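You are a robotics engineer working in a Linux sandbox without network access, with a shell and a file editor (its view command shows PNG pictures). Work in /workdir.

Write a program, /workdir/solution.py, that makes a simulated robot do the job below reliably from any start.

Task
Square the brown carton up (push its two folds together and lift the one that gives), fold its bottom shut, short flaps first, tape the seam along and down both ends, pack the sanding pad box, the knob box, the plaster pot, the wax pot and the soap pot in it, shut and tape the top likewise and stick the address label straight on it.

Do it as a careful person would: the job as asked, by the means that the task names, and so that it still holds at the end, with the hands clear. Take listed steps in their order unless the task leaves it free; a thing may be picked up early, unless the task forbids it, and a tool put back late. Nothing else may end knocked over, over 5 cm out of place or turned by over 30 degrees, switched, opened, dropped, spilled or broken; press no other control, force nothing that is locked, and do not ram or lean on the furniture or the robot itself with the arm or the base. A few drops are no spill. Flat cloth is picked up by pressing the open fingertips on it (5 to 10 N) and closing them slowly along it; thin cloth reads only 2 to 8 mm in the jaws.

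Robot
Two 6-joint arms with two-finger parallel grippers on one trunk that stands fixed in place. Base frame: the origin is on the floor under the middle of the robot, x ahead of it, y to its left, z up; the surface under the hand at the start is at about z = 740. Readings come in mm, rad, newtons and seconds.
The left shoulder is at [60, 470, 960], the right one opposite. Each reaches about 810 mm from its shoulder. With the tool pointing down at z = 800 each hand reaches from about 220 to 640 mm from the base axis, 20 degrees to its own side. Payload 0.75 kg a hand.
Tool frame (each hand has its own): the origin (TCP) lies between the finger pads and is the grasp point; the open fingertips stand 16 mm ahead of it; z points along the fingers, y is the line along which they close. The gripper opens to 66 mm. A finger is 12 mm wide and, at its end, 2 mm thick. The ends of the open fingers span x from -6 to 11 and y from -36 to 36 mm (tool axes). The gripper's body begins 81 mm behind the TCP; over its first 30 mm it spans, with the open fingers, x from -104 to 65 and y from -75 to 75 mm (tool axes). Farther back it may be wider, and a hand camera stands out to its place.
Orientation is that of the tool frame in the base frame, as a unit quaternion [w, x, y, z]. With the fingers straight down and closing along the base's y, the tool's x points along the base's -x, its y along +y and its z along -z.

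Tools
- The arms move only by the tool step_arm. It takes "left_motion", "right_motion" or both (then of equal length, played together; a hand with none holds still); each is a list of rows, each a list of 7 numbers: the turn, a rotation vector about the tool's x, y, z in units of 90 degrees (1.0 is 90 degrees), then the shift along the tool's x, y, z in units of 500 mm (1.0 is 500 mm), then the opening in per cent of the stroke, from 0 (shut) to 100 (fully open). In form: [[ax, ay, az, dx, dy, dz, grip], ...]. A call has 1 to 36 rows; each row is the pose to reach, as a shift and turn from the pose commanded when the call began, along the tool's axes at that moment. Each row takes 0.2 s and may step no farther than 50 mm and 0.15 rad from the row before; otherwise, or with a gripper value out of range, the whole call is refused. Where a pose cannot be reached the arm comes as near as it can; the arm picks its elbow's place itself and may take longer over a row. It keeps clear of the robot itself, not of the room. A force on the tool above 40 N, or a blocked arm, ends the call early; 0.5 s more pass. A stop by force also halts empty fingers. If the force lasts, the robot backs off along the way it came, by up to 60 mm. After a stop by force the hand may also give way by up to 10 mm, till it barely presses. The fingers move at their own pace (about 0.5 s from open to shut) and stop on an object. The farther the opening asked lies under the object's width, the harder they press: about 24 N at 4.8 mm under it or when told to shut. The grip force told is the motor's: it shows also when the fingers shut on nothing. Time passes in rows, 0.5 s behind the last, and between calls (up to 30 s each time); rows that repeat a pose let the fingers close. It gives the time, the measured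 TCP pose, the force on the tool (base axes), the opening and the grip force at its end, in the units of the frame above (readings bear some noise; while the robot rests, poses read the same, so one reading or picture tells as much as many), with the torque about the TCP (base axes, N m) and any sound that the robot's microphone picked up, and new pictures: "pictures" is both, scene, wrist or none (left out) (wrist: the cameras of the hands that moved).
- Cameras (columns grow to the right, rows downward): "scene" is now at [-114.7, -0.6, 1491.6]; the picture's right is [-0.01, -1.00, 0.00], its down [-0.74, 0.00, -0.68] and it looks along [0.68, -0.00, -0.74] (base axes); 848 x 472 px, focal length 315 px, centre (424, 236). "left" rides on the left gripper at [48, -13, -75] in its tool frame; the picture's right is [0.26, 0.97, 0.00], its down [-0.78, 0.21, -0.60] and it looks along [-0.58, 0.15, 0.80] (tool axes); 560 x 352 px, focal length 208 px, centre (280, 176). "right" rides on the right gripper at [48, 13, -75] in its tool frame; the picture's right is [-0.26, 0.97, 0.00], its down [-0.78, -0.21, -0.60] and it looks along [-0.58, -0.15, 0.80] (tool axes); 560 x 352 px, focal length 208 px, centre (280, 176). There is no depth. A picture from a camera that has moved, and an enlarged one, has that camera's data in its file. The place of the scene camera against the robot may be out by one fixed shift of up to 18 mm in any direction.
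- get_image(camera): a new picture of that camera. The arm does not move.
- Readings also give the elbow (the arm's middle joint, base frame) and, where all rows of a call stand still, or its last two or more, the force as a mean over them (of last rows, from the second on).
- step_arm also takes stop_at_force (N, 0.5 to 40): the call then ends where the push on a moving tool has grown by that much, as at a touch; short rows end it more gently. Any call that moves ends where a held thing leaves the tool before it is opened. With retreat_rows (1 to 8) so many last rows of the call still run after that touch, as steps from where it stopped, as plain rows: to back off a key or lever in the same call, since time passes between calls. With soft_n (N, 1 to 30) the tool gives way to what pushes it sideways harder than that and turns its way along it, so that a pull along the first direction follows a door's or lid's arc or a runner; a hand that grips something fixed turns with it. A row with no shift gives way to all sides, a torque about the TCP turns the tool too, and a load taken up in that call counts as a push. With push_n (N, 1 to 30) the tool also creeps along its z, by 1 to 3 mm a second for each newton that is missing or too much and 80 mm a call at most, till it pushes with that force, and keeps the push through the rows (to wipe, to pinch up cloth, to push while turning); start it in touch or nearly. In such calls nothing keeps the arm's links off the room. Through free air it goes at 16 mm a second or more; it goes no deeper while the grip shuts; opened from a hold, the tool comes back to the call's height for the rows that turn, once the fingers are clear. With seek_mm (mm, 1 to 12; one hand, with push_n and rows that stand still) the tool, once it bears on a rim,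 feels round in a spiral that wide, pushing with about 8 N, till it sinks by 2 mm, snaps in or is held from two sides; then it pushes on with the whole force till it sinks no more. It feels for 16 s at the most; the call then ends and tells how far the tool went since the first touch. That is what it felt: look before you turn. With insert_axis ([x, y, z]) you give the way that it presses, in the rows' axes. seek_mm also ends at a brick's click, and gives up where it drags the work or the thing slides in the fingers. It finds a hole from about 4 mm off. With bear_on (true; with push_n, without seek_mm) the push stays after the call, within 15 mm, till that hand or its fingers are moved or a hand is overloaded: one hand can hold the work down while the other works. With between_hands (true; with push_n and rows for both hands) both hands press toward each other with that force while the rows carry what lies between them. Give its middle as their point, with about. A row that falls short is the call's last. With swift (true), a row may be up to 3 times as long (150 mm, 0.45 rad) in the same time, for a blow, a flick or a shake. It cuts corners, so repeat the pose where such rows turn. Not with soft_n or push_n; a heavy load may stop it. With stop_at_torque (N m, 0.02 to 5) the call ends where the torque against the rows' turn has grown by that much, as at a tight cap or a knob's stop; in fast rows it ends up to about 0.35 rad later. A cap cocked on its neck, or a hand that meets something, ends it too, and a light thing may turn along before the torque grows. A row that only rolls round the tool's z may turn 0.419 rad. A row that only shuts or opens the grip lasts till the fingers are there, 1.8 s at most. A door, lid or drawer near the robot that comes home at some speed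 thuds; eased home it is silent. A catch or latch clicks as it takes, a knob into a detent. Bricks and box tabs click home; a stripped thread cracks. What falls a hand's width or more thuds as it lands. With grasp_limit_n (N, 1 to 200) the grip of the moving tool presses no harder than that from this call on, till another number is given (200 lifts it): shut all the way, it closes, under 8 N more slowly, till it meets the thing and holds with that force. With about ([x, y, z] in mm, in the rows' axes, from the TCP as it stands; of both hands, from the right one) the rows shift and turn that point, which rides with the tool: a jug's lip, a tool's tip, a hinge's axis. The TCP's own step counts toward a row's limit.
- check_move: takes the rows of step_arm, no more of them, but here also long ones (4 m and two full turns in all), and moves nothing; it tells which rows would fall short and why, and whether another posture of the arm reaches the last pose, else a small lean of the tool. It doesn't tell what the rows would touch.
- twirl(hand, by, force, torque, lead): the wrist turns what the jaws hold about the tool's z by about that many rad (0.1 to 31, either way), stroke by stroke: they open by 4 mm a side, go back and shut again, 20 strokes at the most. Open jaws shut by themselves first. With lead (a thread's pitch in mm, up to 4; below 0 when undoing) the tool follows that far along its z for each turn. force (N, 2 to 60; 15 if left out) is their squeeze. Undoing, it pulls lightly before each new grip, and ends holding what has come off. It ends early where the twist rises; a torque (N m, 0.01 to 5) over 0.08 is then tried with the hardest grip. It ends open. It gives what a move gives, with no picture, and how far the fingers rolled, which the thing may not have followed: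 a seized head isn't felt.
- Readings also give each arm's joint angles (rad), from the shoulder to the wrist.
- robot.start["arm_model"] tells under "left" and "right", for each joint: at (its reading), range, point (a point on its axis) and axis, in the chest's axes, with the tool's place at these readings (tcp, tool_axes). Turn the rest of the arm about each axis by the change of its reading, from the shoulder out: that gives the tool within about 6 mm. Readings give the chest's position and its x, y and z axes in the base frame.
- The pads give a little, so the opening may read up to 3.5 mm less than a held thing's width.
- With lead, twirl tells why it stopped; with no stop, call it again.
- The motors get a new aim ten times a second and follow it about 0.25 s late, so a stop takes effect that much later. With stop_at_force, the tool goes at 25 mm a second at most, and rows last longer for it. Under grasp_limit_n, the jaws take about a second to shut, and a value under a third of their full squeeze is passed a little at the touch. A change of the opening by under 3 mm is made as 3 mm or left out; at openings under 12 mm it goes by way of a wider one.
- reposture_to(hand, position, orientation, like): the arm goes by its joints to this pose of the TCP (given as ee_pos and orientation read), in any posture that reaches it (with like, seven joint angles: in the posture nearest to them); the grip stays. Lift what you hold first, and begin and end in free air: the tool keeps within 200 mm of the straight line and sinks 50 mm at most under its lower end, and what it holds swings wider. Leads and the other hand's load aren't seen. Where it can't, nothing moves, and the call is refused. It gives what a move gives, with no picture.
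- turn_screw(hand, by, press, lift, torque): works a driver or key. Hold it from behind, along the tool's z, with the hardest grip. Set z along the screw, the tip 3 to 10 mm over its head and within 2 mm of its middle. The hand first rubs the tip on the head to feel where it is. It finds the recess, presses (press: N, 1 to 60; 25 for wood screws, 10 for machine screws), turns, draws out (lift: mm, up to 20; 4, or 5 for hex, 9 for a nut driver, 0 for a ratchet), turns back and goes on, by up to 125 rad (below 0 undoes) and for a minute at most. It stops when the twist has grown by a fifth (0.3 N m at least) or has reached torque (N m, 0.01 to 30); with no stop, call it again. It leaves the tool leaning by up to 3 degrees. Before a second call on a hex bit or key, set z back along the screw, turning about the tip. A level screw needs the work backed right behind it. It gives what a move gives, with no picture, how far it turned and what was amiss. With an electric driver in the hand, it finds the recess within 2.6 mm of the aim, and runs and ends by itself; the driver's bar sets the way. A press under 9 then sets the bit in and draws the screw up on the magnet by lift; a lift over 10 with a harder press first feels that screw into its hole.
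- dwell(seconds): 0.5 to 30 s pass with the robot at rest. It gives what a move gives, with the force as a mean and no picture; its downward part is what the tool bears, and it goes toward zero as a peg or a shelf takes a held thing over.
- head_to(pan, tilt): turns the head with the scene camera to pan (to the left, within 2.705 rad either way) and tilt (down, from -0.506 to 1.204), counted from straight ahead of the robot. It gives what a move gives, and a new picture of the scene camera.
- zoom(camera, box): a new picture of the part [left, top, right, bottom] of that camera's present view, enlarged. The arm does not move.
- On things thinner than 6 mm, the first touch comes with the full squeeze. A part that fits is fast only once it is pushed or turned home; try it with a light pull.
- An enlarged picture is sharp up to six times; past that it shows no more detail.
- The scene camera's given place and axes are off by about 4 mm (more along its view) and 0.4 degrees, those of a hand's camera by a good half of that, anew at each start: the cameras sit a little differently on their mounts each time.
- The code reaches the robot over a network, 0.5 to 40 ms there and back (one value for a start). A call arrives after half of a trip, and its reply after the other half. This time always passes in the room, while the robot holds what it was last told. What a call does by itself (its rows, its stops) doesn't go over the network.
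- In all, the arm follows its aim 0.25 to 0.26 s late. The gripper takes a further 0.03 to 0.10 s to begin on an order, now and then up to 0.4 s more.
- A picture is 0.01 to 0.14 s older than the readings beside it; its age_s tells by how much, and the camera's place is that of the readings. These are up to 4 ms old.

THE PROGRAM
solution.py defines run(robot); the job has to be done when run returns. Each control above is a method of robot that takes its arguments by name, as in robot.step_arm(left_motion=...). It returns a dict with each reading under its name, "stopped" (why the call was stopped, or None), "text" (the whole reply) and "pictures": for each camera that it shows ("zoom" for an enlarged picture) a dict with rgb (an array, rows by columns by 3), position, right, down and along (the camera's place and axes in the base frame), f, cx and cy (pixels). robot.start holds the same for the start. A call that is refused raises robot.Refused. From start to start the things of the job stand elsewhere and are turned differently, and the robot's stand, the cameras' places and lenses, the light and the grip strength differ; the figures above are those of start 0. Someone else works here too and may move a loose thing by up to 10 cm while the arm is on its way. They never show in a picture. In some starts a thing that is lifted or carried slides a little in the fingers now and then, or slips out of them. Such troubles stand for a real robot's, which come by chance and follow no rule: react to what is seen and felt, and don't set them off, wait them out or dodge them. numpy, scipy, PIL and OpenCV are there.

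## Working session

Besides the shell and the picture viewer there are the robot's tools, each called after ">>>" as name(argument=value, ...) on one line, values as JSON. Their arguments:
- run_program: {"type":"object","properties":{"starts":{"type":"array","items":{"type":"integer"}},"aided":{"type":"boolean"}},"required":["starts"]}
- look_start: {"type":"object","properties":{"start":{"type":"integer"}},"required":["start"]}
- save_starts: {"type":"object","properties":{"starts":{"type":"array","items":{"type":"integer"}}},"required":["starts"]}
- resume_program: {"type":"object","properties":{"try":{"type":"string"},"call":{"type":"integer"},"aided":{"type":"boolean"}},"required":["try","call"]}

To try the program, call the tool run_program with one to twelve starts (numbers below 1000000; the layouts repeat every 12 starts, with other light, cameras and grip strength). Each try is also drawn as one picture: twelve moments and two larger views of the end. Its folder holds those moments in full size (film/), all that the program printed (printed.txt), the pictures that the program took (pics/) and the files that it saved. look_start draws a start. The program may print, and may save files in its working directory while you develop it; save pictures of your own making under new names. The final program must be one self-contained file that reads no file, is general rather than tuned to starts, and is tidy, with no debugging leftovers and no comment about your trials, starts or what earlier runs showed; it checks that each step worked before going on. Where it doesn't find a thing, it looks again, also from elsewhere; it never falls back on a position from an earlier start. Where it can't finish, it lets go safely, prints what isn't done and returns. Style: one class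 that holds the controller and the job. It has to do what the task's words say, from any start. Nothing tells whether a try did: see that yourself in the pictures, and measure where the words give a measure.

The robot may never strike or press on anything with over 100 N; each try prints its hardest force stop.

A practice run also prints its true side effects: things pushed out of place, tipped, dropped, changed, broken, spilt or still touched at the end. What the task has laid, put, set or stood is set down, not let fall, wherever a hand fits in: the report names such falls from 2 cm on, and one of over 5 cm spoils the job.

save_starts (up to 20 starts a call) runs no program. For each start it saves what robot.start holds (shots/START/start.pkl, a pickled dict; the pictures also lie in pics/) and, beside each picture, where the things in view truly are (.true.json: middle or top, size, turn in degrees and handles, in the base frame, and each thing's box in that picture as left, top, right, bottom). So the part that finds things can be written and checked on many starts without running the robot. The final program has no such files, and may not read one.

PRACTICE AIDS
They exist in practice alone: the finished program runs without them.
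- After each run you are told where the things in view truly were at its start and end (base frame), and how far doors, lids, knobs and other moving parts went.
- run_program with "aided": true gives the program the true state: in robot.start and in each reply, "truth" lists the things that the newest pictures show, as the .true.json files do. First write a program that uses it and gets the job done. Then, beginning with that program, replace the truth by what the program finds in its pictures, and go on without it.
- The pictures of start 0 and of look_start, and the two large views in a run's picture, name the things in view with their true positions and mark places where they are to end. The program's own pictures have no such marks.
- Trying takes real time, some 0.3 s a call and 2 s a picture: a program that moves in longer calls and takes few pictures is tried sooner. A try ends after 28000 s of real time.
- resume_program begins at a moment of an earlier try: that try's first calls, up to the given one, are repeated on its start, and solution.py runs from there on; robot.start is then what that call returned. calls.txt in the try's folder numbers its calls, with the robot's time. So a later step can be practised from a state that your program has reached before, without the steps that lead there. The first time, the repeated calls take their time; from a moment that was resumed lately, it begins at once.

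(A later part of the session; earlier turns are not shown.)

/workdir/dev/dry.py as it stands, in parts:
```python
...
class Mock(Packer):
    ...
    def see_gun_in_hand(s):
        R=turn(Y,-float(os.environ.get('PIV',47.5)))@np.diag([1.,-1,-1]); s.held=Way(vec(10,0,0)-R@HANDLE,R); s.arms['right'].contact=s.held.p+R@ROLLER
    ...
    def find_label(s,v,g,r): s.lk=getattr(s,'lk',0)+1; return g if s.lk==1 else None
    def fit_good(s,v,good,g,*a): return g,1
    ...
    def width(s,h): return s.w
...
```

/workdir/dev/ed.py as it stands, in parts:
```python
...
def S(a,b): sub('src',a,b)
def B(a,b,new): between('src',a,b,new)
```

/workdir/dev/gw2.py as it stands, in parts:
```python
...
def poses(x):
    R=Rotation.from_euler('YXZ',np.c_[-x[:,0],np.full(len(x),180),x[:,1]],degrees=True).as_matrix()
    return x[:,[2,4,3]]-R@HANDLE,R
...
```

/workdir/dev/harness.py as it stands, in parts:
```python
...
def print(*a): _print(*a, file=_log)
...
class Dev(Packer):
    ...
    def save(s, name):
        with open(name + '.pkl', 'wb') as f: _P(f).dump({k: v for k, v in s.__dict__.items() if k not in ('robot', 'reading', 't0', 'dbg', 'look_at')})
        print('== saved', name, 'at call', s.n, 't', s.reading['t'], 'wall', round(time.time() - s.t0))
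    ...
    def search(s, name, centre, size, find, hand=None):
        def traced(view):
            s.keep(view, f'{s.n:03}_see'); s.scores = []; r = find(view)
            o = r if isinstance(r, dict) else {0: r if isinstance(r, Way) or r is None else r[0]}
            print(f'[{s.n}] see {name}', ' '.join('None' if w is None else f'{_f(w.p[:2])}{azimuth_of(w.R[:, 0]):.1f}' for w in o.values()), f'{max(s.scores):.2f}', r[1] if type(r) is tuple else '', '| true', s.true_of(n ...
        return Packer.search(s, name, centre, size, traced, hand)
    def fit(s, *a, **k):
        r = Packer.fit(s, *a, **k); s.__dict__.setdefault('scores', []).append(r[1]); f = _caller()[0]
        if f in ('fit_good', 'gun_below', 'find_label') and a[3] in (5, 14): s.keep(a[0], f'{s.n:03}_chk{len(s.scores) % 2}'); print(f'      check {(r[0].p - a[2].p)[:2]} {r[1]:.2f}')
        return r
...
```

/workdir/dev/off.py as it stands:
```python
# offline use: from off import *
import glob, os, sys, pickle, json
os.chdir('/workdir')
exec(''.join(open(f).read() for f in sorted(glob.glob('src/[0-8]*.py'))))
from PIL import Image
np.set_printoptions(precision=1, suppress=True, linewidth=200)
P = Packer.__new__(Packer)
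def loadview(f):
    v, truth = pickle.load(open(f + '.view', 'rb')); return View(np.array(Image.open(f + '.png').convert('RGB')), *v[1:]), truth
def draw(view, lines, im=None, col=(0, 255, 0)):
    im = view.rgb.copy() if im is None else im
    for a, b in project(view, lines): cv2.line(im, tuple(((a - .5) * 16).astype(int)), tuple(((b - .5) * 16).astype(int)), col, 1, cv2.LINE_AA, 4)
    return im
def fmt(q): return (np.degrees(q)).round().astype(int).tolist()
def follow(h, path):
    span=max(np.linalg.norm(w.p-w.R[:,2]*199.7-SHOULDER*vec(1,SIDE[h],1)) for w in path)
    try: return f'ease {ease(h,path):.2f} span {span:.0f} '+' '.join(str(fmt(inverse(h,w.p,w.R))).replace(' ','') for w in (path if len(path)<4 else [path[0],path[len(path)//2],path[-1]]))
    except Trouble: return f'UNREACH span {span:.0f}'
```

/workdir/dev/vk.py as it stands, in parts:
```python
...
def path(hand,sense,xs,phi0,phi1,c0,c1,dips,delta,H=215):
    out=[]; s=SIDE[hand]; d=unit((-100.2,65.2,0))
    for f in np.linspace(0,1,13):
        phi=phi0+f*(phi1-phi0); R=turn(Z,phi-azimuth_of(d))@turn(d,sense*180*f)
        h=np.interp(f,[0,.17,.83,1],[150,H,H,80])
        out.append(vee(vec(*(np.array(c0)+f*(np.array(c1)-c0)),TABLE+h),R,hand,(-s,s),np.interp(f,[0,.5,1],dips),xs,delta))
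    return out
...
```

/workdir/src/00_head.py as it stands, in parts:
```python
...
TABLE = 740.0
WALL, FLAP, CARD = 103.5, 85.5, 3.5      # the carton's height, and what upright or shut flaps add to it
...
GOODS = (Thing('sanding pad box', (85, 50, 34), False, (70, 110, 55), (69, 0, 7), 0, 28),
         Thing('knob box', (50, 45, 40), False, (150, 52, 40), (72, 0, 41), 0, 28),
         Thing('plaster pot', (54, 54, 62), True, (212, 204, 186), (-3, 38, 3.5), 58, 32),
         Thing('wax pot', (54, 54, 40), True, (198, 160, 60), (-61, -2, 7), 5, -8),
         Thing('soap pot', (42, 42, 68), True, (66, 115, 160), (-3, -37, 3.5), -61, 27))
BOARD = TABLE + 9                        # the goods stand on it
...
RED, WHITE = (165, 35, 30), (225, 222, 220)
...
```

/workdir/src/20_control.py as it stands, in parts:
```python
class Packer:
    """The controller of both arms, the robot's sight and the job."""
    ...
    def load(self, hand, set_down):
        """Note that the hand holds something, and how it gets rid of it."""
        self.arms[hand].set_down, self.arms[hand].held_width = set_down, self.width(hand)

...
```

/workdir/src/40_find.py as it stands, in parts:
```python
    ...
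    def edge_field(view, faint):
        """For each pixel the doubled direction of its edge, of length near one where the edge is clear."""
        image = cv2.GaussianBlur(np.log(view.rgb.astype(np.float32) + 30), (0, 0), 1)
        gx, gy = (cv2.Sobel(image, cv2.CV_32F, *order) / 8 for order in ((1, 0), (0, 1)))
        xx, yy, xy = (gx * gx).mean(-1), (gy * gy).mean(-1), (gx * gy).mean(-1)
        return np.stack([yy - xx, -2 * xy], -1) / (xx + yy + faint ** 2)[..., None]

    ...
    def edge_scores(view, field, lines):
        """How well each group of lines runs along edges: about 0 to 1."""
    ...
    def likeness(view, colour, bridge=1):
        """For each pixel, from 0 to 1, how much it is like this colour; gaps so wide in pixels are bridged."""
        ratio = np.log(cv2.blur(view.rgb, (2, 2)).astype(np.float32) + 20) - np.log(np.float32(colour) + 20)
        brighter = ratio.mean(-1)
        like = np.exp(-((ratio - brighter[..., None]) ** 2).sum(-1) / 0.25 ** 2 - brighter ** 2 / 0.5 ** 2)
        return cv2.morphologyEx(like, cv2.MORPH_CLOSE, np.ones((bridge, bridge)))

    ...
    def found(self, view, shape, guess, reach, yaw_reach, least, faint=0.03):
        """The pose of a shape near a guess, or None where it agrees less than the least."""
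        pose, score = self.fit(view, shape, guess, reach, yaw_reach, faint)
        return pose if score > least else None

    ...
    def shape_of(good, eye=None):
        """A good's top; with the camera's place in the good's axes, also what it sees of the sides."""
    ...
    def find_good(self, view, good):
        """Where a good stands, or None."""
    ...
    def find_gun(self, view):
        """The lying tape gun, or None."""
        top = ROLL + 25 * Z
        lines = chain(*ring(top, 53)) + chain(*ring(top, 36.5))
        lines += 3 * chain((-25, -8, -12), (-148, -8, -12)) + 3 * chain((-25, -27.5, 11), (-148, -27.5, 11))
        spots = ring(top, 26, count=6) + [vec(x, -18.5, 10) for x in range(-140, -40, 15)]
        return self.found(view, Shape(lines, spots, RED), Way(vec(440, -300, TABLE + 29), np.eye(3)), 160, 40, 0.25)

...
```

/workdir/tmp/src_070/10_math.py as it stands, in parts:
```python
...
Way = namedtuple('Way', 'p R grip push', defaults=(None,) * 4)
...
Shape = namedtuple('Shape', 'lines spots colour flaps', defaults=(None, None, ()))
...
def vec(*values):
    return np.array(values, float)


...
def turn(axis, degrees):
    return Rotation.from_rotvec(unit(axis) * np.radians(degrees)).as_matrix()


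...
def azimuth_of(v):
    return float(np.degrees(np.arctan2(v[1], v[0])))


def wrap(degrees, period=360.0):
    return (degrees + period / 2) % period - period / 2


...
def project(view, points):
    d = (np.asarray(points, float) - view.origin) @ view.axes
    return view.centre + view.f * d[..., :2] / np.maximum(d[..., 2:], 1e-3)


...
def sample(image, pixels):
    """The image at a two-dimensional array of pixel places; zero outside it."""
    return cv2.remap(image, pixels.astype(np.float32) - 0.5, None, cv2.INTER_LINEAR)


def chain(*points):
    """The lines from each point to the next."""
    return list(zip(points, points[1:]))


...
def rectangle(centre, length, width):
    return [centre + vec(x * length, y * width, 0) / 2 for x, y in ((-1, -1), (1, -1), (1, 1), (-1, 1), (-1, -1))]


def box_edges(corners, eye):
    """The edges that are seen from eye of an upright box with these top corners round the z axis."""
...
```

View /workdir/tmp/m.png

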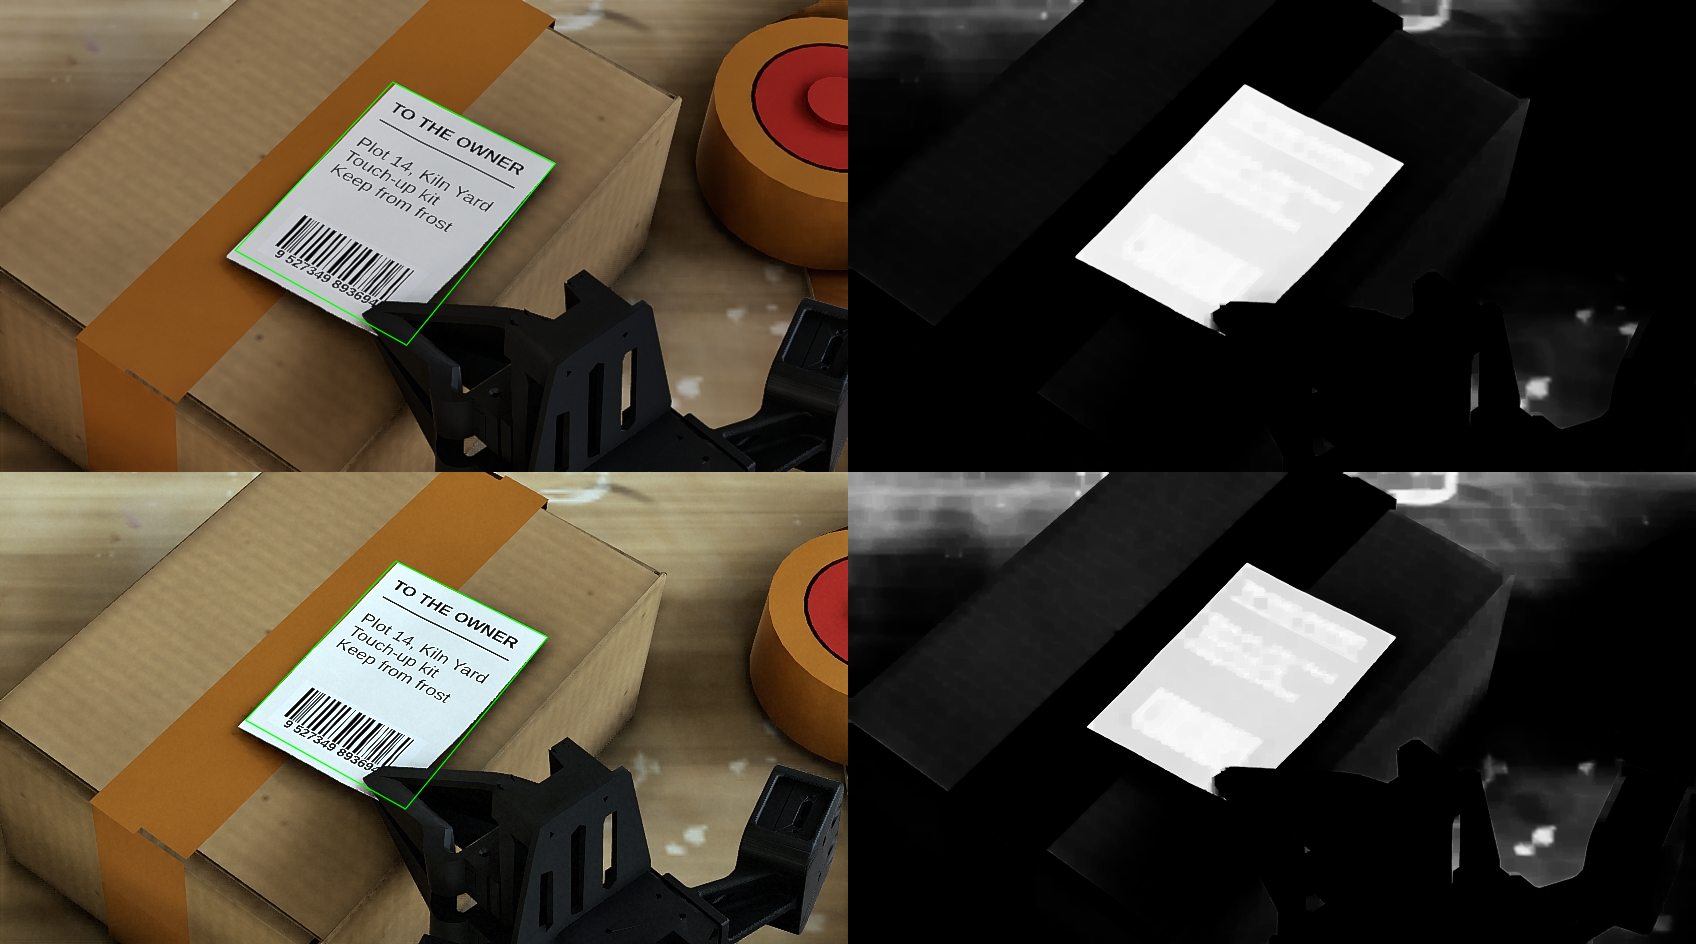

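```bash
cd /workdir; cat > tmp/l1.py <<'E'
import sys,re; sys.path.insert(0,'dev')
from off import *
for s in (24,29,31,32):
    L=open(f'runs/071_start{s}/log.txt').read().split('step 14')[1]
    for m in re.finditer(r'see carton \((-?\d+),(-?\d+)\)(\S+) .*?true \S+\)(\S+)\n.*?\[(\d+)\] see label None',L,re.S):
        c=list(map(float,m.groups()[:4])); v,t=loadview(f'runs/071_start{s}/{m[5]}_see'); R=turn(Z,c[2]); place=Way(vec(c[0],c[1],TABLE)+R@vec(0,-42,WALL+2),R)
        k=t.get('address label'); o=f"{s} {m[5]} carton {c[2]} {c[3]} true {k['centre']} {k['yaw']+90} "
        for foot in (20,0):
            corners=[vec(foot,38,0),vec(57,38,0),vec(57,-38,0),vec(foot,-38,0)]
            shape=Shape(chain(*corners)+[corners[1:3]],[0.9*c for c in corners],WHITE)
            pose,sc=P.fit(v,shape,place,30,20,0.06); o+=f"| {pose.p[:2]-k['centre'][:2]} {azimuth_of(pose.R[:,0])-k['yaw']-90:.1f} {sc:.2f} "
        print(o)
E
python tmp/l1.py
```

```text
24 712 carton -37.5 -39.0 true [380.0, -66.0, 851.0] -37.0 | [-14.6  13.4] 2.5 0.60 | [-13.9  14.7] 1.5 0.57 
24 750 carton -37.5 -39.0 true [381.0, -67.0, 851.0] -37.0 | [-14.9  13.7] 2.5 0.59 | [1.7 2. ] 2.5 0.68 
24 789 carton -37.5 -39.0 true [380.0, -70.0, 851.0] -38.0 | [2.4 0.4] 3.5 0.72 | [2.4 1. ] 3.5 0.68 
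24 828 carton -37.5 -39.0 true [382.0, -72.0, 852.0] -38.0 | [1.4 1.4] 3.5 0.69 | [2.1 2. ] 3.5 0.66 
24 868 carton -37.5 -39.0 true [381.0, -68.0, 851.0] -37.0 | [1.7 0.4] 3.6 0.74 | [2.4 1. ] 2.5 0.71 
29 1091 carton -40.4 -42.0 true [379.0, -52.0, 851.0] -40.0 | [ 4.1 -2.4] 1.7 0.68 | [ 4.8 -1.7] 1.7 0.66 
29 1132 carton -40.4 -42.0 true [378.0, -53.0, 851.0] -40.0 | [ 4.8 -2. ] 1.6 0.72 | [ 4.8 -2. ] 1.6 0.67 
29 1171 carton -40.4 -42.0 true [379.0, -55.0, 851.0] -39.0 | [ 4.5 -1.3] 1.6 0.71 | [ 5.1 -1.4] 1.8 0.66 
29 1211 carton -40.4 -42.0 true [379.0, -54.0, 851.0] -40.0 | [ 5.1 -2.3] 2.6 0.70 | [ 5.1 -2.3] 2.6 0.66 
29 1253 carton -40.8 -42.0 true [379.0, -56.0, 851.0] -40.0 | [-10.   12.2] 1.2 0.59 | [-9.4 12.8] 0.3 0.55 
31 833 carton -39.0 -40.0 true [376.0, -57.0, 851.0] -37.0 | [-10.7   8.8] -0.0 0.63 | [-10.7   8.7] -0.0 0.62 
31 874 carton -39.0 -40.0 true [379.0, -61.0, 851.0] -38.0 | [-12.1   7.7] 2.0 0.61 | [-10.7   8.4] 1.0 0.59 
31 914 carton -39.0 -40.0 true [378.0, -62.0, 851.0] -37.0 | [-11.1   8.1] 1.0 0.64 | [-10.4   8.1] -0.0 0.62 
31 953 carton -39.0 -40.0 true [376.0, -60.0, 851.0] -37.0 | [-10.7   8.1] -0.0 0.65 | [ 4.9 -4.6] 1.0 0.73 
31 966 carton -39.0 -40.0 true [199.0, -574.0, 940.0] 101.0 | [152.7 465.6] -124.3 0.02 | [155.8 465.6] -125.2 0.02 
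32 696 carton -38.1 -39.0 true [375.0, -68.0, 853.0] -38.0 | [-12.6  10.2] 2.9 0.56 | [-11.2  12.2] 2.0 0.49 
32 736 carton -38.1 -39.0 true [374.0, -66.0, 852.0] -38.0 | [-12.9  10.2] 2.9 0.62 | [-11.6  11.5] 1.0 0.58 
32 777 carton -37.7 -39.0 true [373.0, -66.0, 852.0] -37.0 | [-12.4   9.1] 2.3 0.60 | [-11.7  10.4] 2.5 0.55 
32 815 carton -38.1 -39.0 true [375.0, -69.0, 852.0] -37.0 | [-13.2   9.9] 3.9 0.58 | [-11.9  11.9] 1.9 0.53 
32 828 carton -37.7 -39.0 true [205.0, -576.0, 941.0] 59.0 | [148.1 466. ] -83.6 0.02 | [147.3 466.7] -84.0 0.01 
```

```bash
cd /workdir; cat > tmp/l1.py <<'E'
import sys,re; sys.path.insert(0,'dev')
from off import *
for s in (24,29,31,32):
    L=open(f'runs/071_start{s}/log.txt').read().split('step 14')[1]
    for m in list(re.finditer(r'see carton \((-?\d+),(-?\d+)\)(\S+) .*?true \S+\)(\S+)\n.*?\[(\d+)\] see label None',L,re.S))[:4]:
        c=list(map(float,m.groups()[:4])); v,t=loadview(f'runs/071_start{s}/{m[5]}_see'); R=turn(Z,c[2]); place=Way(vec(c[0],c[1],TABLE)+R@vec(0,-42,WALL+2),R)
        k=t.get('address label'); o=f"{s} {m[5]} {k['yaw']+90-c[3]} {k['foot_top_z']}"
        pix=np.linalg.norm(place.p-v.origin)/v.f; n=int(3/pix)*2+1
        v=v._replace(rgb=cv2.morphologyEx(v.rgb,cv2.MORPH_CLOSE,np.ones((n,n))))
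        for foot,up,hd in ((0,0,0),(-20,3,0),(-20,3,3),(-50,8,2)):
            corners=[vec(foot,38,up),vec(57,38,0),vec(57,-38,hd),vec(foot,-38,up+hd)]
            shape=Shape(chain(*corners),[0.9*c for c in corners],WHITE)
            pose,sc=P.fit(v,shape,place,30,20,0.06); o+=f"| {pose.p[:2]-k['centre'][:2]} {azimuth_of(pose.R[:,0])-k['yaw']-90:.1f} {sc:.2f} "
        print(o)
E
python tmp/l1.py; grep -h "stick_label" runs/0[56]*_start*/log.txt | grep -o "lab(.*" | head -0; for f in runs/06*_start*/log.txt; do if grep -q "saved c14" $f; then echo $f $(grep "stick_label" $f | sed -n '2p;3p;$p' | grep -oE "\)-?[0-9]+/[0-9]+ |lab.*" | tr '\n' ' '); fi; done
```

```text
24 712 2.0 [844.0, 857.0]| [1.7 2. ] 2.5 0.60 | [1.7 1.4] 2.5 0.60 | [1.  2.7] 0.5 0.76 | [1.1 1.7] 2.0 0.53 
24 750 2.0 [845.0, 858.0]| [2.1 1.7] 2.5 0.59 | [1.7 2. ] 2.5 0.57 | [1.4 3. ] 0.5 0.74 | [1.1 2. ] 1.6 0.51 
24 789 1.0 [845.0, 858.0]| [2.4 1. ] 3.5 0.58 | [3.1 1. ] 2.4 0.53 | [1.7 2.4] 1.5 0.70 | [1.7 1. ] 2.6 0.50 
24 828 1.0 [845.0, 859.0]| [2. 2.] 2.6 0.56 | [2. 2.] 2.6 0.52 | [1.4 2.7] 1.5 0.69 | [0.7 2. ] 2.6 0.48 
29 1091 2.0 [844.0, 858.0]| [ 4.4 -1.7] 1.7 0.56 | [ 4.4 -1.7] 1.7 0.54 | [ 4.1 -1. ] -0.4 0.72 | [ 3.5 -1.7] 1.0 0.50 
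29 1132 2.0 [845.0, 857.0]| [ 5.5 -1.4] 0.7 0.62 | [ 4.8 -2. ] 1.5 0.61 | [ 4.1 -1.3] 0.6 0.75 | [ 4.1 -2. ] 1.7 0.50 
29 1171 3.0 [845.0, 857.0]| [ 5.1 -0.7] 0.7 0.59 | [ 5.1 -0.7] 0.7 0.57 | [4.5 0. ] -0.4 0.73 | [ 3.8 -1. ] 1.1 0.51 
29 1211 2.0 [845.0, 858.0]| [ 5.8 -1.7] 1.7 0.55 | [ 5.1 -1.7] 1.7 0.54 | [ 4.4 -1. ] 0.6 0.73 | [ 4.5 -2. ] 1.3 0.48 
31 833 3.0 [844.0, 857.0]| [ 4.9 -3.9] 1.0 0.61 | [ 4.9 -4.6] 1.0 0.60 | [ 4.3 -3.9] -0.1 0.75 | [ 3.6 -4.3] 1.2 0.51 
31 874 2.0 [845.0, 857.0]| [ 4.9 -5. ] 2.2 0.59 | [ 4.9 -5.3] 2.0 0.57 | [ 3.9 -3.6] 0.0 0.73 | [ 3.6 -5.3] 1.9 0.49 
31 914 3.0 [845.0, 857.0]| [ 5.9 -4.3] 0.1 0.65 | [ 5.2 -4.9] 1.0 0.62 | [ 4.6 -4.3] 0.1 0.77 | [ 4.6 -4.9] 1.2 0.51 
31 953 3.0 [845.0, 857.0]| [ 5.6 -3.9] -0.0 0.66 | [ 4.9 -4.6] 1.0 0.62 | [ 4.3 -3.9] -0.1 0.76 | [ 4.3 -4.9] 0.5 0.53 
32 696 1.0 [844.0, 861.0]| [ 3.8 -1.8] 4.0 0.49 | [ 4.4 -1.1] 2.9 0.40 | [ 3.1 -0.8] 2.0 0.57 | [ 3.1 -1.4] 2.8 0.39 
32 736 1.0 [845.0, 859.0]| [ 3.4 -1.8] 2.9 0.55 | [ 3.4 -1.1] 1.8 0.50 | [ 2.7 -0.4] 0.9 0.69 | [ 2.8 -1.4] 2.0 0.46 
32 777 2.0 [845.0, 860.0]| [ 3.9 -2.6] 2.5 0.53 | [ 3.9 -1.9] 2.4 0.46 | [ 3.3 -1.9] 1.4 0.64 | [ 3.3 -2.5] 1.4 0.44 
32 815 2.0 [845.0, 860.0]| [ 3.1 -1.5] 4.0 0.52 | [ 3.7 -1.1] 2.9 0.48 | [ 2.4 -0.4] 1.9 0.66 | [ 2.4 -1.1] 2.1 0.45 
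```

```bash
cd /workdir; for f in runs/0[3-7]*_start*/log.txt; do if grep -q "stick_label" $f; then echo $f $(grep "stick_label" $f | sed -n '2p;3p;$p' | grep -oE "\)-?[0-9]+/[0-9]+ |lab\(.*" | tr '\n' ' '); fi; done | tail -22; grep "saved c1[23]" runs/071_start*/log.txt;  grep "saved c[56]" runs/071_start3[03]/log.txt
```

```text
runs/065_start7/log.txt )-34/90 lab(368,-66,853)-120/9 )-34/90 lab(370,-68,851)-121/6 )-34/90 lab(371,-71,845)-120/0
runs/070_start24/log.txt )-39/90 lab(390,-60,851)-126/7 )-39/90 lab(389,-63,851)-126/6 )-39/90 lab(388,-65,845)-126/0
runs/070_start25/log.txt )-39/90 lab(376,-58,852)-126/7 )-39/90 lab(378,-60,852)-126/7 )-39/90 lab(379,-62,845)-126/0
runs/070_start28/log.txt )-40/90 lab(390,-62,851)-125/7 )-40/90 lab(389,-63,851)-125/6 )-40/90 lab(386,-62,845)-125/0
runs/071_start24/log.txt )-39/90 lab(383,-68,851)-127/7 )-39/90 lab(382,-67,851)-127/7
runs/071_start29/log.txt )-42/90 lab(378,-54,852)-130/8 )-42/90 lab(375,-53,851)-129/6
runs/071_start31/log.txt )-40/90 lab(376,-55,851)-127/7 )-40/90 lab(376,-58,851)-127/6
runs/071_start32/log.txt )-39/90 lab(376,-67,852)-128/8 )-39/90 lab(376,-66,853)-126/9
runs/071_start24/log.txt:== saved c12 at call 562 t 763.4 wall 1556
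runs/071_start24/log.txt:== saved c13 at call 684 t 945.6 wall 1932
runs/071_start29/log.txt:== saved c12 at call 814 t 1153.7 wall 2319
runs/071_start29/log.txt:== saved c13 at call 1063 t 1528.3 wall 3170
runs/071_start31/log.txt:== saved c12 at call 681 t 957.1 wall 1874
runs/071_start31/log.txt:== saved c13 at call 803 t 1143.2 wall 2325
runs/071_start32/log.txt:== saved c12 at call 548 t 753.5 wall 1501
runs/071_start32/log.txt:== saved c13 at call 669 t 937.2 wall 1884
runs/071_start30/log.txt:== saved c5 at call 290 t 440.4 wall 884
runs/071_start30/log.txt:== saved c6 at call 315 t 472.5 wall 943
runs/071_start33/log.txt:== saved c5 at call 292 t 446.4 wall 891
```

```bash
cd /workdir; cat > tmp/l2.py <<'E'
import sys,re; sys.path.insert(0,'dev')
from off import *
v,t=loadview('runs/071_start30/334_see'); g=GOODS[0]; k=t[g.name]
true=Way(vec(*k['centre'][:2],BOARD),turn(Z,k['yaw']))
print(k, P.fit_good(v,g,true,6))
guess = Way(vec(500, 390, BOARD), np.eye(3))
rough,sc=P.fit(v,P.shape_of(g),guess,240,90); print('rough',rough.p,azimuth_of(rough.R[:,0]),sc)
pose,sc=P.fit_good(v,g,rough,45); print(pose.p,sc)
im=v.rgb.copy()
for p,c in ((true,(0,255,0)),(pose,(255,0,255))):
    im=draw(v,np.array(P.shape_of(g,(v.origin-p.p)@p.R).lines)@p.R.T+p.p,im,c)
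L=np.uint8(np.repeat(P.likeness(v,g.colour,9)[...,None],3,-1)*255)
Image.fromarray(np.hstack([im[50:280,350:650],L[50:280,350:650]])).resize((1500,575),Image.LANCZOS).save('tmp/m.png')
E
python tmp/l2.py; ls dev tmp | head -120
```

```text
{'name': 'sanding pad box', 'centre': [567.0, 392.0, 766.0], 'size': [85.0, 50.0, 34.0], 'yaw': 114.0, 'tilt': 0, 'foot_top_z': [749.0, 783.0]} (Way(p=array([572.3, 388. , 749. ]), R=array([[-0.4, -0.9,  0. ],
       [ 0.9, -0.4,  0. ],
       [ 0. ,  0. ,  1. ]]), grip=None, push=None), np.float64(0.26721870051772945))
rough [571.7 388.  749. ] -66.46310423517549 0.45865747118414474
[588.  349.3 749. ] 0.27791442974360225
dev:
cal.py
cal2.py
cal3.py
calo.py
cs.py
cs2.py
cs3.py
dry.py
e1.py
e2.py
e3.py
ed.py
geo.py
gw.py
gw2.py
harness.py
hy.py
hy2.py
lay.py
lays.py
lg.sh
lib.py
lk.py
mk.sh
mont.py
off.py
ov.py
ov2.py
pk.py
pk2.py
rect.py
sm.sh
st.py
t.py
t2.py
t3.py
t4.py
t5.py
t6.py
t7.py
tp.sh
vk.py
vk2.py
vk3.py

tmp:
55_fold_036.py
a.png
a.txt
b.png
b.txt
cal.pkl
cal0.pkl
cal1.pkl
cal10.pkl
cal11.pkl
cal2.pkl
cal3.pkl
cal4.pkl
cal5.pkl
cal7.pkl
cal8.pkl
cal9.pkl
l1.py
l2.py
log.txt
m.jpg
m.png
m0.png
m1.png
m2.png
o0.png
o1.png
o10.png
o11.png
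o2.png
o3.png
o4.png
o5.png
o7.png
o8.png
o9.png
ortho.png
p.py
p2.py
p3.py
p4.py
p5.py
src_070
src_old
t.py
w0.png
w0kno.png
w0pla.png
w0san.png
w0soa.png
w0wax.png
w1.png
w10.png
w10kno.png
w10pla.png
w10san.png
w10soa.png
w10wax.png
w11.png
w11kno.png
w11pla.png
w11san.png
w11soa.png
w11wax.png
w1kno.png
w1pla.png
w1san.png
w1soa.png
w1wax.png
w2.png
w2kno.png
w2pla.png
w2san.png
```

View /workdir/tmp/m.png

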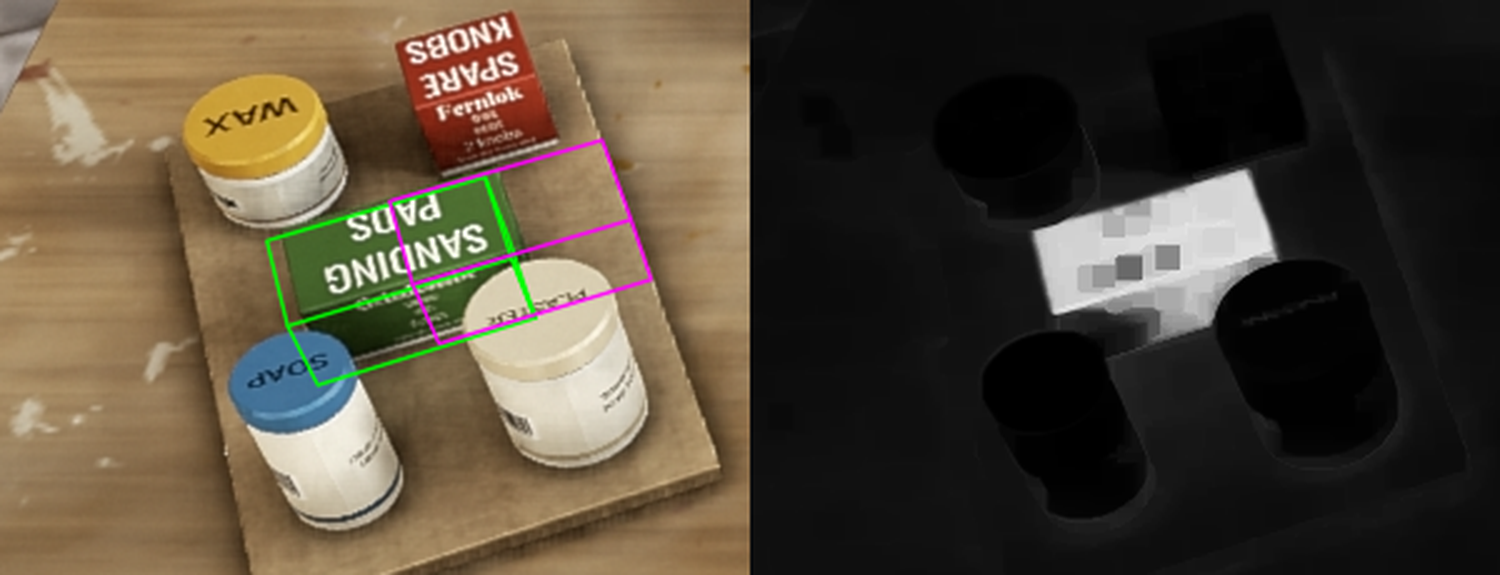

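```bash
cd /workdir; cat > tmp/g1.py <<'E'
import sys,re; sys.path.insert(0,'dev')
from off import *
items=[]
for f in sorted(glob.glob('runs/0[5-7]*_start*/log.txt')):
    d=os.path.dirname(f); seen=set()
    for m in re.finditer(r'\[(\d+)\] see (sanding pad box|knob box|plaster pot|wax pot|soap pot) ',open(f).read()):
        p=f'{d}/{int(m[1]):03}_see'
        if os.path.exists(p+'.view'): items.append((p,m[2]))
by={}
for p,n in items: by.setdefault((int(re.search(r'start(\d+)',p)[1]),n),p)
print(len(items),len(by),sorted({k[0] for k in by}))
pickle.dump(by,open('tmp/goodviews.pkl','wb'))
E
python tmp/g1.py; grep -h "check \[" runs/07*_start*/log.txt | awk '{print $NF}' | tr '\n' ' ' | fold -w 200 | head
```

```text
98 67 [0, 2, 4, 7, 9, 12, 13, 14, 15, 16, 17, 18, 19, 20, 21, 22, 23, 24, 25, 26, 27, 28, 29, 30, 31, 32, 33]
0.82 0.84 0.82 0.56 0.39 0.50 0.69 0.58 0.05 0.60 0.62 0.63 0.65 0.77 0.33 0.82 0.73 0.84 0.55 0.38 0.40 0.76 0.67 0.10 0.67 0.68 0.81 0.34 0.85 0.84 0.79 0.56 0.38 0.48 0.45 0.75 0.66 0.67 0.71 0.81 
0.35 0.79 0.82 0.83 0.46 0.38 0.44 0.39 0.65 0.54 0.67 0.70 0.70 0.58 0.81 0.83 0.52 0.48 0.25 0.69 0.64 0.33 0.61 0.68 0.69 0.36 0.82 0.83 0.82 0.73 0.82 0.83 0.65 0.45 0.15 0.54 0.59 0.15 0.61 0.65 
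0.72 0.63 0.83 0.65 0.83 0.60 0.38 0.43 0.68 0.64 0.05 0.56 0.63 0.80 0.32 0.83 0.58 0.06 0.51 0.04 0.44 0.03 0.43 0.02 0.45 0.02 0.82 0.83 0.82 0.65 0.44 0.14 0.54 0.67 0.17 0.66 0.65 0.77 0.64 0.81 
0.81 0.57 0.03 0.56 0.03 0.39 0.03 0.41 0.02 0.45 0.01 0.84 0.18 0.19 0.18 0.19 0.17 0.19 0.18 0.18 0.18 0.18 0.83 0.81 0.28 0.61 0.61 0.35 0.69 0.60 0.57 0.66 0.71 0.18 0.83 0.67 0.08 0.51 0.04 0.48 
0.02 0.47 0.02 0.79 0.65 0.34 0.62 0.45 0.69 0.51 0.61 0.62 0.81 0.31 0.77 0.72 0.05 0.74 0.04 0.50 0.04 0.44 0.02 0.81 
```

```bash
cd /workdir; cat > tmp/g2.py <<'E'
import sys,re,time; sys.path.insert(0,'dev')
from off import *
by=pickle.load(open('tmp/goodviews.pkl','rb'))
views=[p for (s,n),p in by.items() if n=='sanding pad box' or n=='knob box']
def scores(view, good, poses, variant):
    out=[]
    field=cv2.GaussianBlur(P.edge_field(view,0.02),(0,0),0.8); pixel=np.linalg.norm(poses[0].p-view.origin)/view.f
    like=P.likeness(view,good.colour,int(4/pixel)*2+1)
    for w in poses:
        sh=P.shape_of(good,(view.origin-w.p)@w.R); L=np.array(sh.lines)@w.R.T+w.p
        e=np.array([P.edge_scores(view,field,l[None,None])[0] for l in L]); c=sample(like,project(view,(np.array(sh.spots)@w.R.T+w.p))[None]).mean()
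        out.append((e[:4].round(2),e[4:].mean().round(2),round(float(c),2)))
    return out
for p in views:
    v,t=loadview(p)
    for g in GOODS[:2]:
        k=t.get(g.name)
        if not k or k['centre'][1]<230: continue
        true=Way(vec(*k['centre'][:2],BOARD),turn(Z,k['yaw'])); pose,sc=P.fit_good(v,g,true,9,6)
        e,s,c=scores(v,g,[pose],0)[0]; print(p[5:],g.name[:4],f'{sc:.2f}',' '.join(f'{x:.2f}' for x in e),'sides',s,'col',c)
E
python tmp/g2.py | sort -k3 | awk 'NR<=14 || NR%8==0'
```

```text
067_start20/039_see knob 0.25 -0.44 0.37 0.36 0.21 sides 0.41 col 0.82
071_start30/039_see sand 0.28 0.67 0.63 0.46 0.69 sides 0.13 col 0.77
070_start26/039_see knob 0.28 0.75 0.75 0.52 0.76 sides 0.5 col 0.43
067_start13/039_see sand 0.29 0.63 0.75 0.54 0.49 sides 0.24 col 0.74
056_start2/039_see knob 0.29 0.79 0.68 0.48 0.80 sides 0.46 col 0.46
070_start29/505_see knob 0.30 0.40 0.80 0.60 0.51 sides 0.51 col 0.51
067_start18/039_see sand 0.30 0.68 0.71 0.53 0.58 sides 0.2 col 0.78
067_start21/039_see knob 0.30 0.69 0.74 0.64 0.88 sides 0.54 col 0.42
067_start19/039_see knob 0.31 0.79 0.76 0.56 0.88 sides 0.59 col 0.42
071_start30/039_see knob 0.32 0.69 0.72 0.36 0.81 sides 0.68 col 0.42
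067_start12/039_see sand 0.33 0.69 0.62 0.54 0.78 sides 0.06 col 0.81
070_start26/366_see knob 0.33 0.74 0.70 0.59 0.81 sides 0.7 col 0.41
056_start9/039_see knob 0.33 0.78 0.72 0.58 0.83 sides 0.54 col 0.48
067_start14/039_see knob 0.33 0.83 0.74 0.53 0.88 sides 0.51 col 0.49
067_start15/039_see knob 0.35 0.52 0.62 0.77 0.85 sides 0.66 col 0.46
056_start0/039_see sand 0.38 0.66 0.67 0.61 0.73 sides 0.04 col 0.93
067_start15/039_see sand 0.46 0.56 0.71 0.69 0.91 sides 0.53 col 0.74
070_start27/039_see sand 0.52 0.57 0.58 0.65 0.71 sides 0.62 col 0.81
067_start22/039_see knob 0.54 0.58 0.74 0.41 0.84 sides 0.66 col 0.81
067_start16/039_see sand 0.57 0.75 0.91 0.71 0.75 sides 0.53 col 0.9
071_start31/039_see sand 0.64 0.83 0.90 0.54 0.94 sides 0.59 col 0.95
```

```bash
cd /workdir; cat > tmp/g3.py <<'E'
import sys,re,time; sys.path.insert(0,'dev')
from off import *
rows=[]
for p in ('067_start20','070_start26','067_start21','067_start19','067_start15','067_start13','067_start12','056_start0'):
    v,t=loadview('runs/'+p+'/039_see'); g=GOODS[1] if p[-2:] not in('13','12','t0') else GOODS[0]; k=t[g.name]
    c=project(v,vec(*k['centre'])).astype(int); sl=np.s_[max(c[1]-60,0):max(c[1]-60,0)+120,c[0]-60:c[0]+60]
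    L=np.uint8(np.repeat(P.likeness(v,g.colour,7)[...,None],3,-1)*255)
    rows.append(np.vstack([v.rgb[sl],L[sl]]))
    top=np.array(rectangle(vec(*k['centre'][:2],BOARD+g.size[2]),20,20)); px=sample(v.rgb,project(v,top[0]+np.random.rand(1,200,3)*vec(20,20,0)))[0]; print(p,np.percentile(px,25,axis=0))
Image.fromarray(np.hstack(rows)).resize((1920,480),Image.LANCZOS).save('tmp/m.png')
E
python tmp/g3.py
```

```text
067_start20 [145.  54.  37.]
070_start26 [150.   83.5  76.8]
067_start21 [132.  46.  30.]
067_start19 [137.  51.  34.]
067_start15 [106.8  37.   23. ]
067_start13 [71. 96. 45.]
067_start12 [ 75. 106.  50.]
056_start0 [ 74. 106.  54.]
```

View /workdir/tmp/m.png

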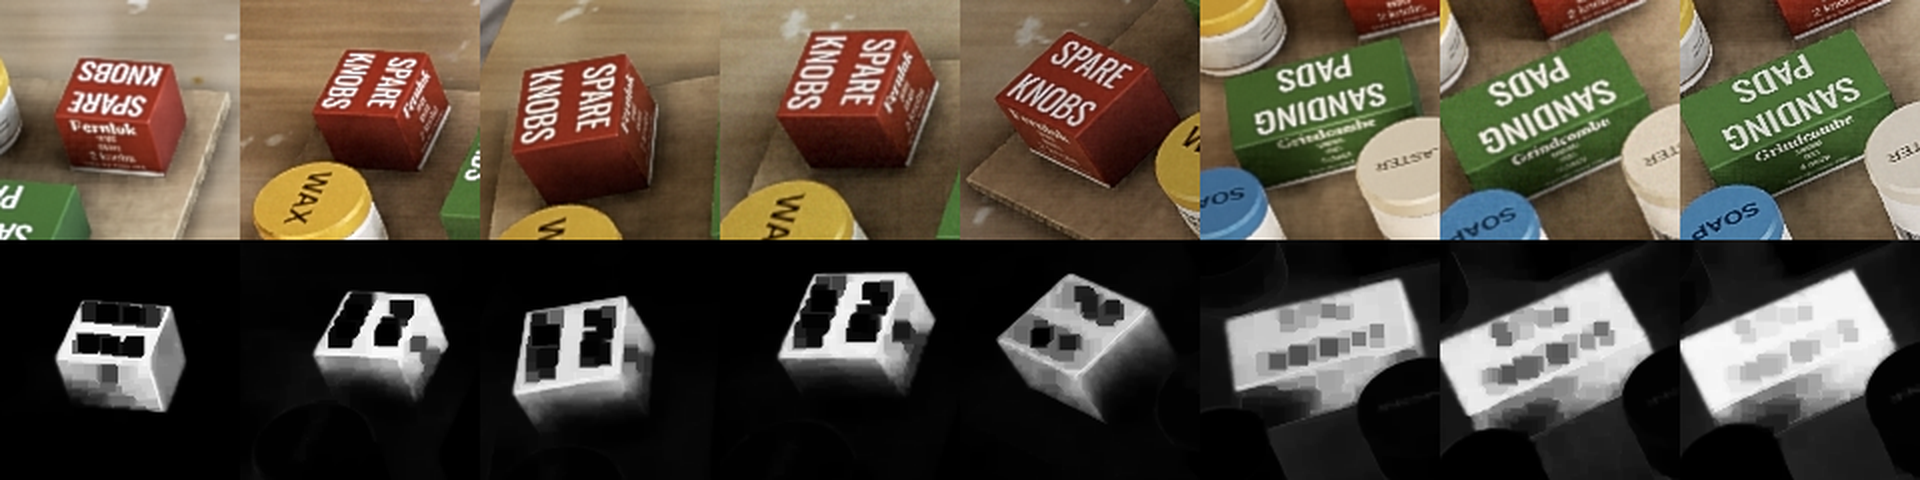

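```bash
cd /workdir; cat dev/ed.py; cat > tmp/e.py <<'E'
import sys; sys.path.insert(0,'dev')
from ed import *
S("int(4 / pixel) * 2 + 1)","int(10 / pixel) * 2 + 1)")
S("return score * (0.1 + 0.9 * coloured)","return score * (0.05 + 0.95 * coloured ** 2)")
S("lines = box_edges(corners, eye)\n","lines += box_edges(corners, eye)\n")
E
python tmp/e.py; cat > tmp/g4.py <<'E'
import sys,re,time; sys.path.insert(0,'dev')
from off import *
from multiprocessing import Pool
by=pickle.load(open('tmp/goodviews.pkl','rb'))
views=sorted(set(by.values()))+['runs/071_start30/334_see']
def one(p):
    v,t=loadview(p); out=[]
    for g in GOODS:
        sc=[]; old=Packer.fit
        def fit(*a): r=old(P,*a); sc.append(r); return r
        P.fit=fit; P.find_good(v,g); del P.fit
        pose,s=sc[-1] if g.round else max(sc[1:],key=lambda r:r[1]); k=t.get(g.name)
        if k and k['centre'][1]>230: out.append((g.name,p[5:],1,float(np.linalg.norm(pose.p[:2]-k['centre'][:2])),0 if g.round else wrap(azimuth_of(pose.R[:,0])-k['yaw'],180),s))
        else: out.append((g.name,p[5:],0,0,0,s))
    return out
R=sum(Pool(2).map(one,views),[])
for g in GOODS:
    a=[r for r in R if r[0]==g.name and r[2]]; b=[r for r in R if r[0]==g.name and not r[2]]
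    print(g.name,len(a),'low',[f'{r[5]:.2f}' for r in sorted(a,key=lambda r:r[5])[:5]],'err',[f'{r[3]:.0f} {r[1]}' for r in sorted(a,key=lambda r:-r[3])[:3]],'yaw',[f'{r[4]:.0f} {r[1]}' for r in sorted(a,key=lambda r:-abs(r[4]))[:3]],'absent',len(b),max([round(r[5],2) for r in b]+[0]))
E
time OMP_NUM_THREADS=1 python tmp/g4.py
```

```text
import os, glob; os.chdir('/workdir')
def _file(p,a):
    if not p.startswith('src'): return p
    c=[f for f in sorted(glob.glob('src/*.py')) if a in open(f).read()]
    if len(c)!=1: raise SystemExit(f'{len(c)} files hold: {a[:70]!r}')
    return c[0]
def sub(p,a,b):
    p=_file(p,a); s=open(p).read()
    if s.count(a)!=1: raise SystemExit(f'{s.count(a)} times in {p}: {a[:70]!r}')
    open(p,'w').write(s.replace(a,b))
def between(p,a,b,new):
    p=_file(p,a); s=open(p).read(); i=s.index(a); j=s.index(b,i) if b else len(s); open(p,'w').write(s[:i]+new+s[j:])
def S(a,b): sub('src',a,b)
def B(a,b,new): between('src',a,b,new)
sanding pad box 28 low ['0.30', '0.31', '0.32', '0.32', '0.42'] err ['10 067_start19/039_see', '10 070_start26/039_see', '10 071_start31/039_see'] yaw ['2 067_start13/039_see', '1 056_start9/039_see', '1 071_start33/039_see'] absent 40 0.03
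knob box 38 low ['0.30', '0.38', '0.38', '0.40', '0.43'] err ['12 067_start19/039_see', '12 062_start7/331_see', '11 070_start26/039_see'] yaw ['-87 067_start20/039_see', '-2 067_start23/039_see', '-2 067_start23/337_see'] absent 30 0.02
plaster pot 48 low ['0.57', '0.60', '0.63', '0.63', '0.63'] err ['11 070_start26/039_see', '11 070_start26/366_see', '11 070_start26/404_see'] yaw ['0 056_start0/039_see', '0 056_start2/039_see', '0 056_start4/039_see'] absent 20 0.25
wax pot 58 low ['0.43', '0.51', '0.52', '0.52', '0.58'] err ['12 067_start19/039_see', '11 062_start7/404_see', '11 071_start31/581_see'] yaw ['0 056_start0/039_see', '0 056_start2/039_see', '0 056_start4/039_see'] absent 10 0.03
soap pot 68 low ['0.54', '0.62', '0.63', '0.63', '0.63'] err ['9 070_start26/039_see', '9 070_start26/366_see', '9 070_start26/404_see'] yaw ['0 056_start0/039_see', '0 056_start2/039_see', '0 056_start4/039_see'] absent 0 0
real	1m12.327s
user	2m13.616s
sys	0m2.468s
```

```bash
cd /workdir; cat > tmp/e.py <<'E'
import sys; sys.path.insert(0,'dev')
from ed import *
S("(0.45 if good.round else 0.2)","(0.35 if good.round else 0.15)")
S("if not -5 < self.width('left') - width < 3:","if abs(self.width('left') - width) > 8:")
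B("    def find_label(self","ZZZZ" and None,'''    def find_label(self, view, guess, reach, corners=LABEL):
        """The address label, with x along it towards the top of its print, or None."""
        unprinted = int(3 * view.f / np.linalg.norm(guess.p - view.origin)) * 2 + 1
        view = view._replace(rgb=cv2.morphologyEx(view.rgb, cv2.MORPH_CLOSE, np.ones((unprinted, unprinted))))
        return self.found(view, Shape(chain(*corners), 0.9 * corners, WHITE), guess, reach, 40, 0.2, 0.06)

    def see_label(self, guess, reach, corners=LABEL, hand='right'):
        size = (130 + 2 * reach, 100 + 2 * reach, 0)
        return self.search('label', guess.p, size, lambda view: self.find_label(view, guess, reach, corners), hand)
''')
S("RED, WHITE = (165","""
# The label's outline, and that of its head end while the hand still holds its foot up.
LABEL = np.array([[-57, 38, 0], [57, 38, 0], [57, -38, 0], [-57, -38, 0], [-57, 38, 0.0]])
LABEL_HEAD = np.array([[-20, 38, 3], [57, 38, 0], [57, -38, 3], [-20, -38, 6.0]])

RED, WHITE = (165""")
S("self.see_label(place, 30, 10, None)","self.see_label(place, 30, LABEL_HEAD, None)")
S("< 5 and abs(azimuth_of(askew[:, 0])) < 2:","< 8 and abs(azimuth_of(askew[:, 0])) < 2:")
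E
python tmp/e.py; cat > tmp/g5.py <<'E'
import sys,re,time; sys.path.insert(0,'dev')
from off import *
old=Packer.fit; sc=[]
def fit(*a): r=old(P,*a); sc.append(r); return r
P.fit=fit; res={}
for f in sorted(glob.glob('runs/07[01]_start*/log.txt')):
    d=os.path.dirname(f); L=open(f).read()
    for m in list(re.finditer(r'\[(\d+)\] see tape gun',L))[:2]:
        v,t=loadview(f'{d}/{int(m[1]):03}_see'); P.find_gun(v); res.setdefault('gun',[]).append(f"{sc[-1][1]:.2f}/{np.linalg.norm(sc[-1][0].p[:2]-t['red tape gun']['centre'][:2]):.0f}")
    for m in list(re.finditer(r'\[(\d+)\] see label \((\d+),(-4\d+)',L))[:2]:
        v,t=loadview(f'{d}/{int(m[1]):03}_see'); P.find_label(v,Way(vec(420, -470, TABLE + 75), np.eye(3)), 200); w=sc[-1][0]; res.setdefault('label',[]).append(f"{sc[-1][1]:.2f}/{np.linalg.norm(w.p[:2]-t['address label']['centre'][:2]):.0f}")
        for c in sorted(glob.glob(d+'/*_chk*.view'),key=lambda c:int(os.path.basename(c).split('_')[0])):
            if 0<int(os.path.basename(c).split('_')[0])-int(m[1])<17:
                v,t=loadview(c[:-5]); P.find_label(v,w,5); res.setdefault('label check',[]).append(f"{sc[-1][1]:.2f}")
    for c in sorted(glob.glob(d+'/*_held.view'))[:2]:
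        v,t=loadview(c[:-5]); P.pose=lambda h:pickle.load(open(c[:-5]+'.pose','rb')); P.look_at=lambda *a:v; P.arms={'right':SimpleNamespace()}
        P.see_gun_in_hand(); res.setdefault('held',[]).append(f"{sc[-1][1]:.2f}")
    for m in list(re.finditer(r'\[(\d+)\] see (sanding pad box|knob box|plaster pot|wax pot|soap pot) \((\d+),(\d+)\)(\S+).*\n.*pack:6.*\n.*check',L)):
        g=[g for g in GOODS if g.name==m[2]][0]; w=Way(vec(float(m[3]),float(m[4]),BOARD),turn(Z,float(m[5]))); o=[]
        for c in sorted(glob.glob(d+'/*_chk*.view')):
            if 0<int(os.path.basename(c).split('_')[0])-int(m[1])<9: o.append(P.fit_good(loadview(c[:-5])[0],g,w,5,3)[1])
        res.setdefault(g.name,[]).append('/'.join(f'{x:.2f}' for x in o))
for k,v in res.items(): print(k,' '.join(v))
E
python tmp/g5.py
```

```text
Traceback (most recent call last):
  File "/workdir/tmp/g5.py", line 17, in <module>
    P.see_gun_in_hand(); res.setdefault('held',[]).append(f"{sc[-1][1]:.2f}")
    ~~~~~~~~~~~~~~~~~^^
  File "<string>", line 813, in see_gun_in_hand
off.Trouble: the tape gun is not seen in the hand
```

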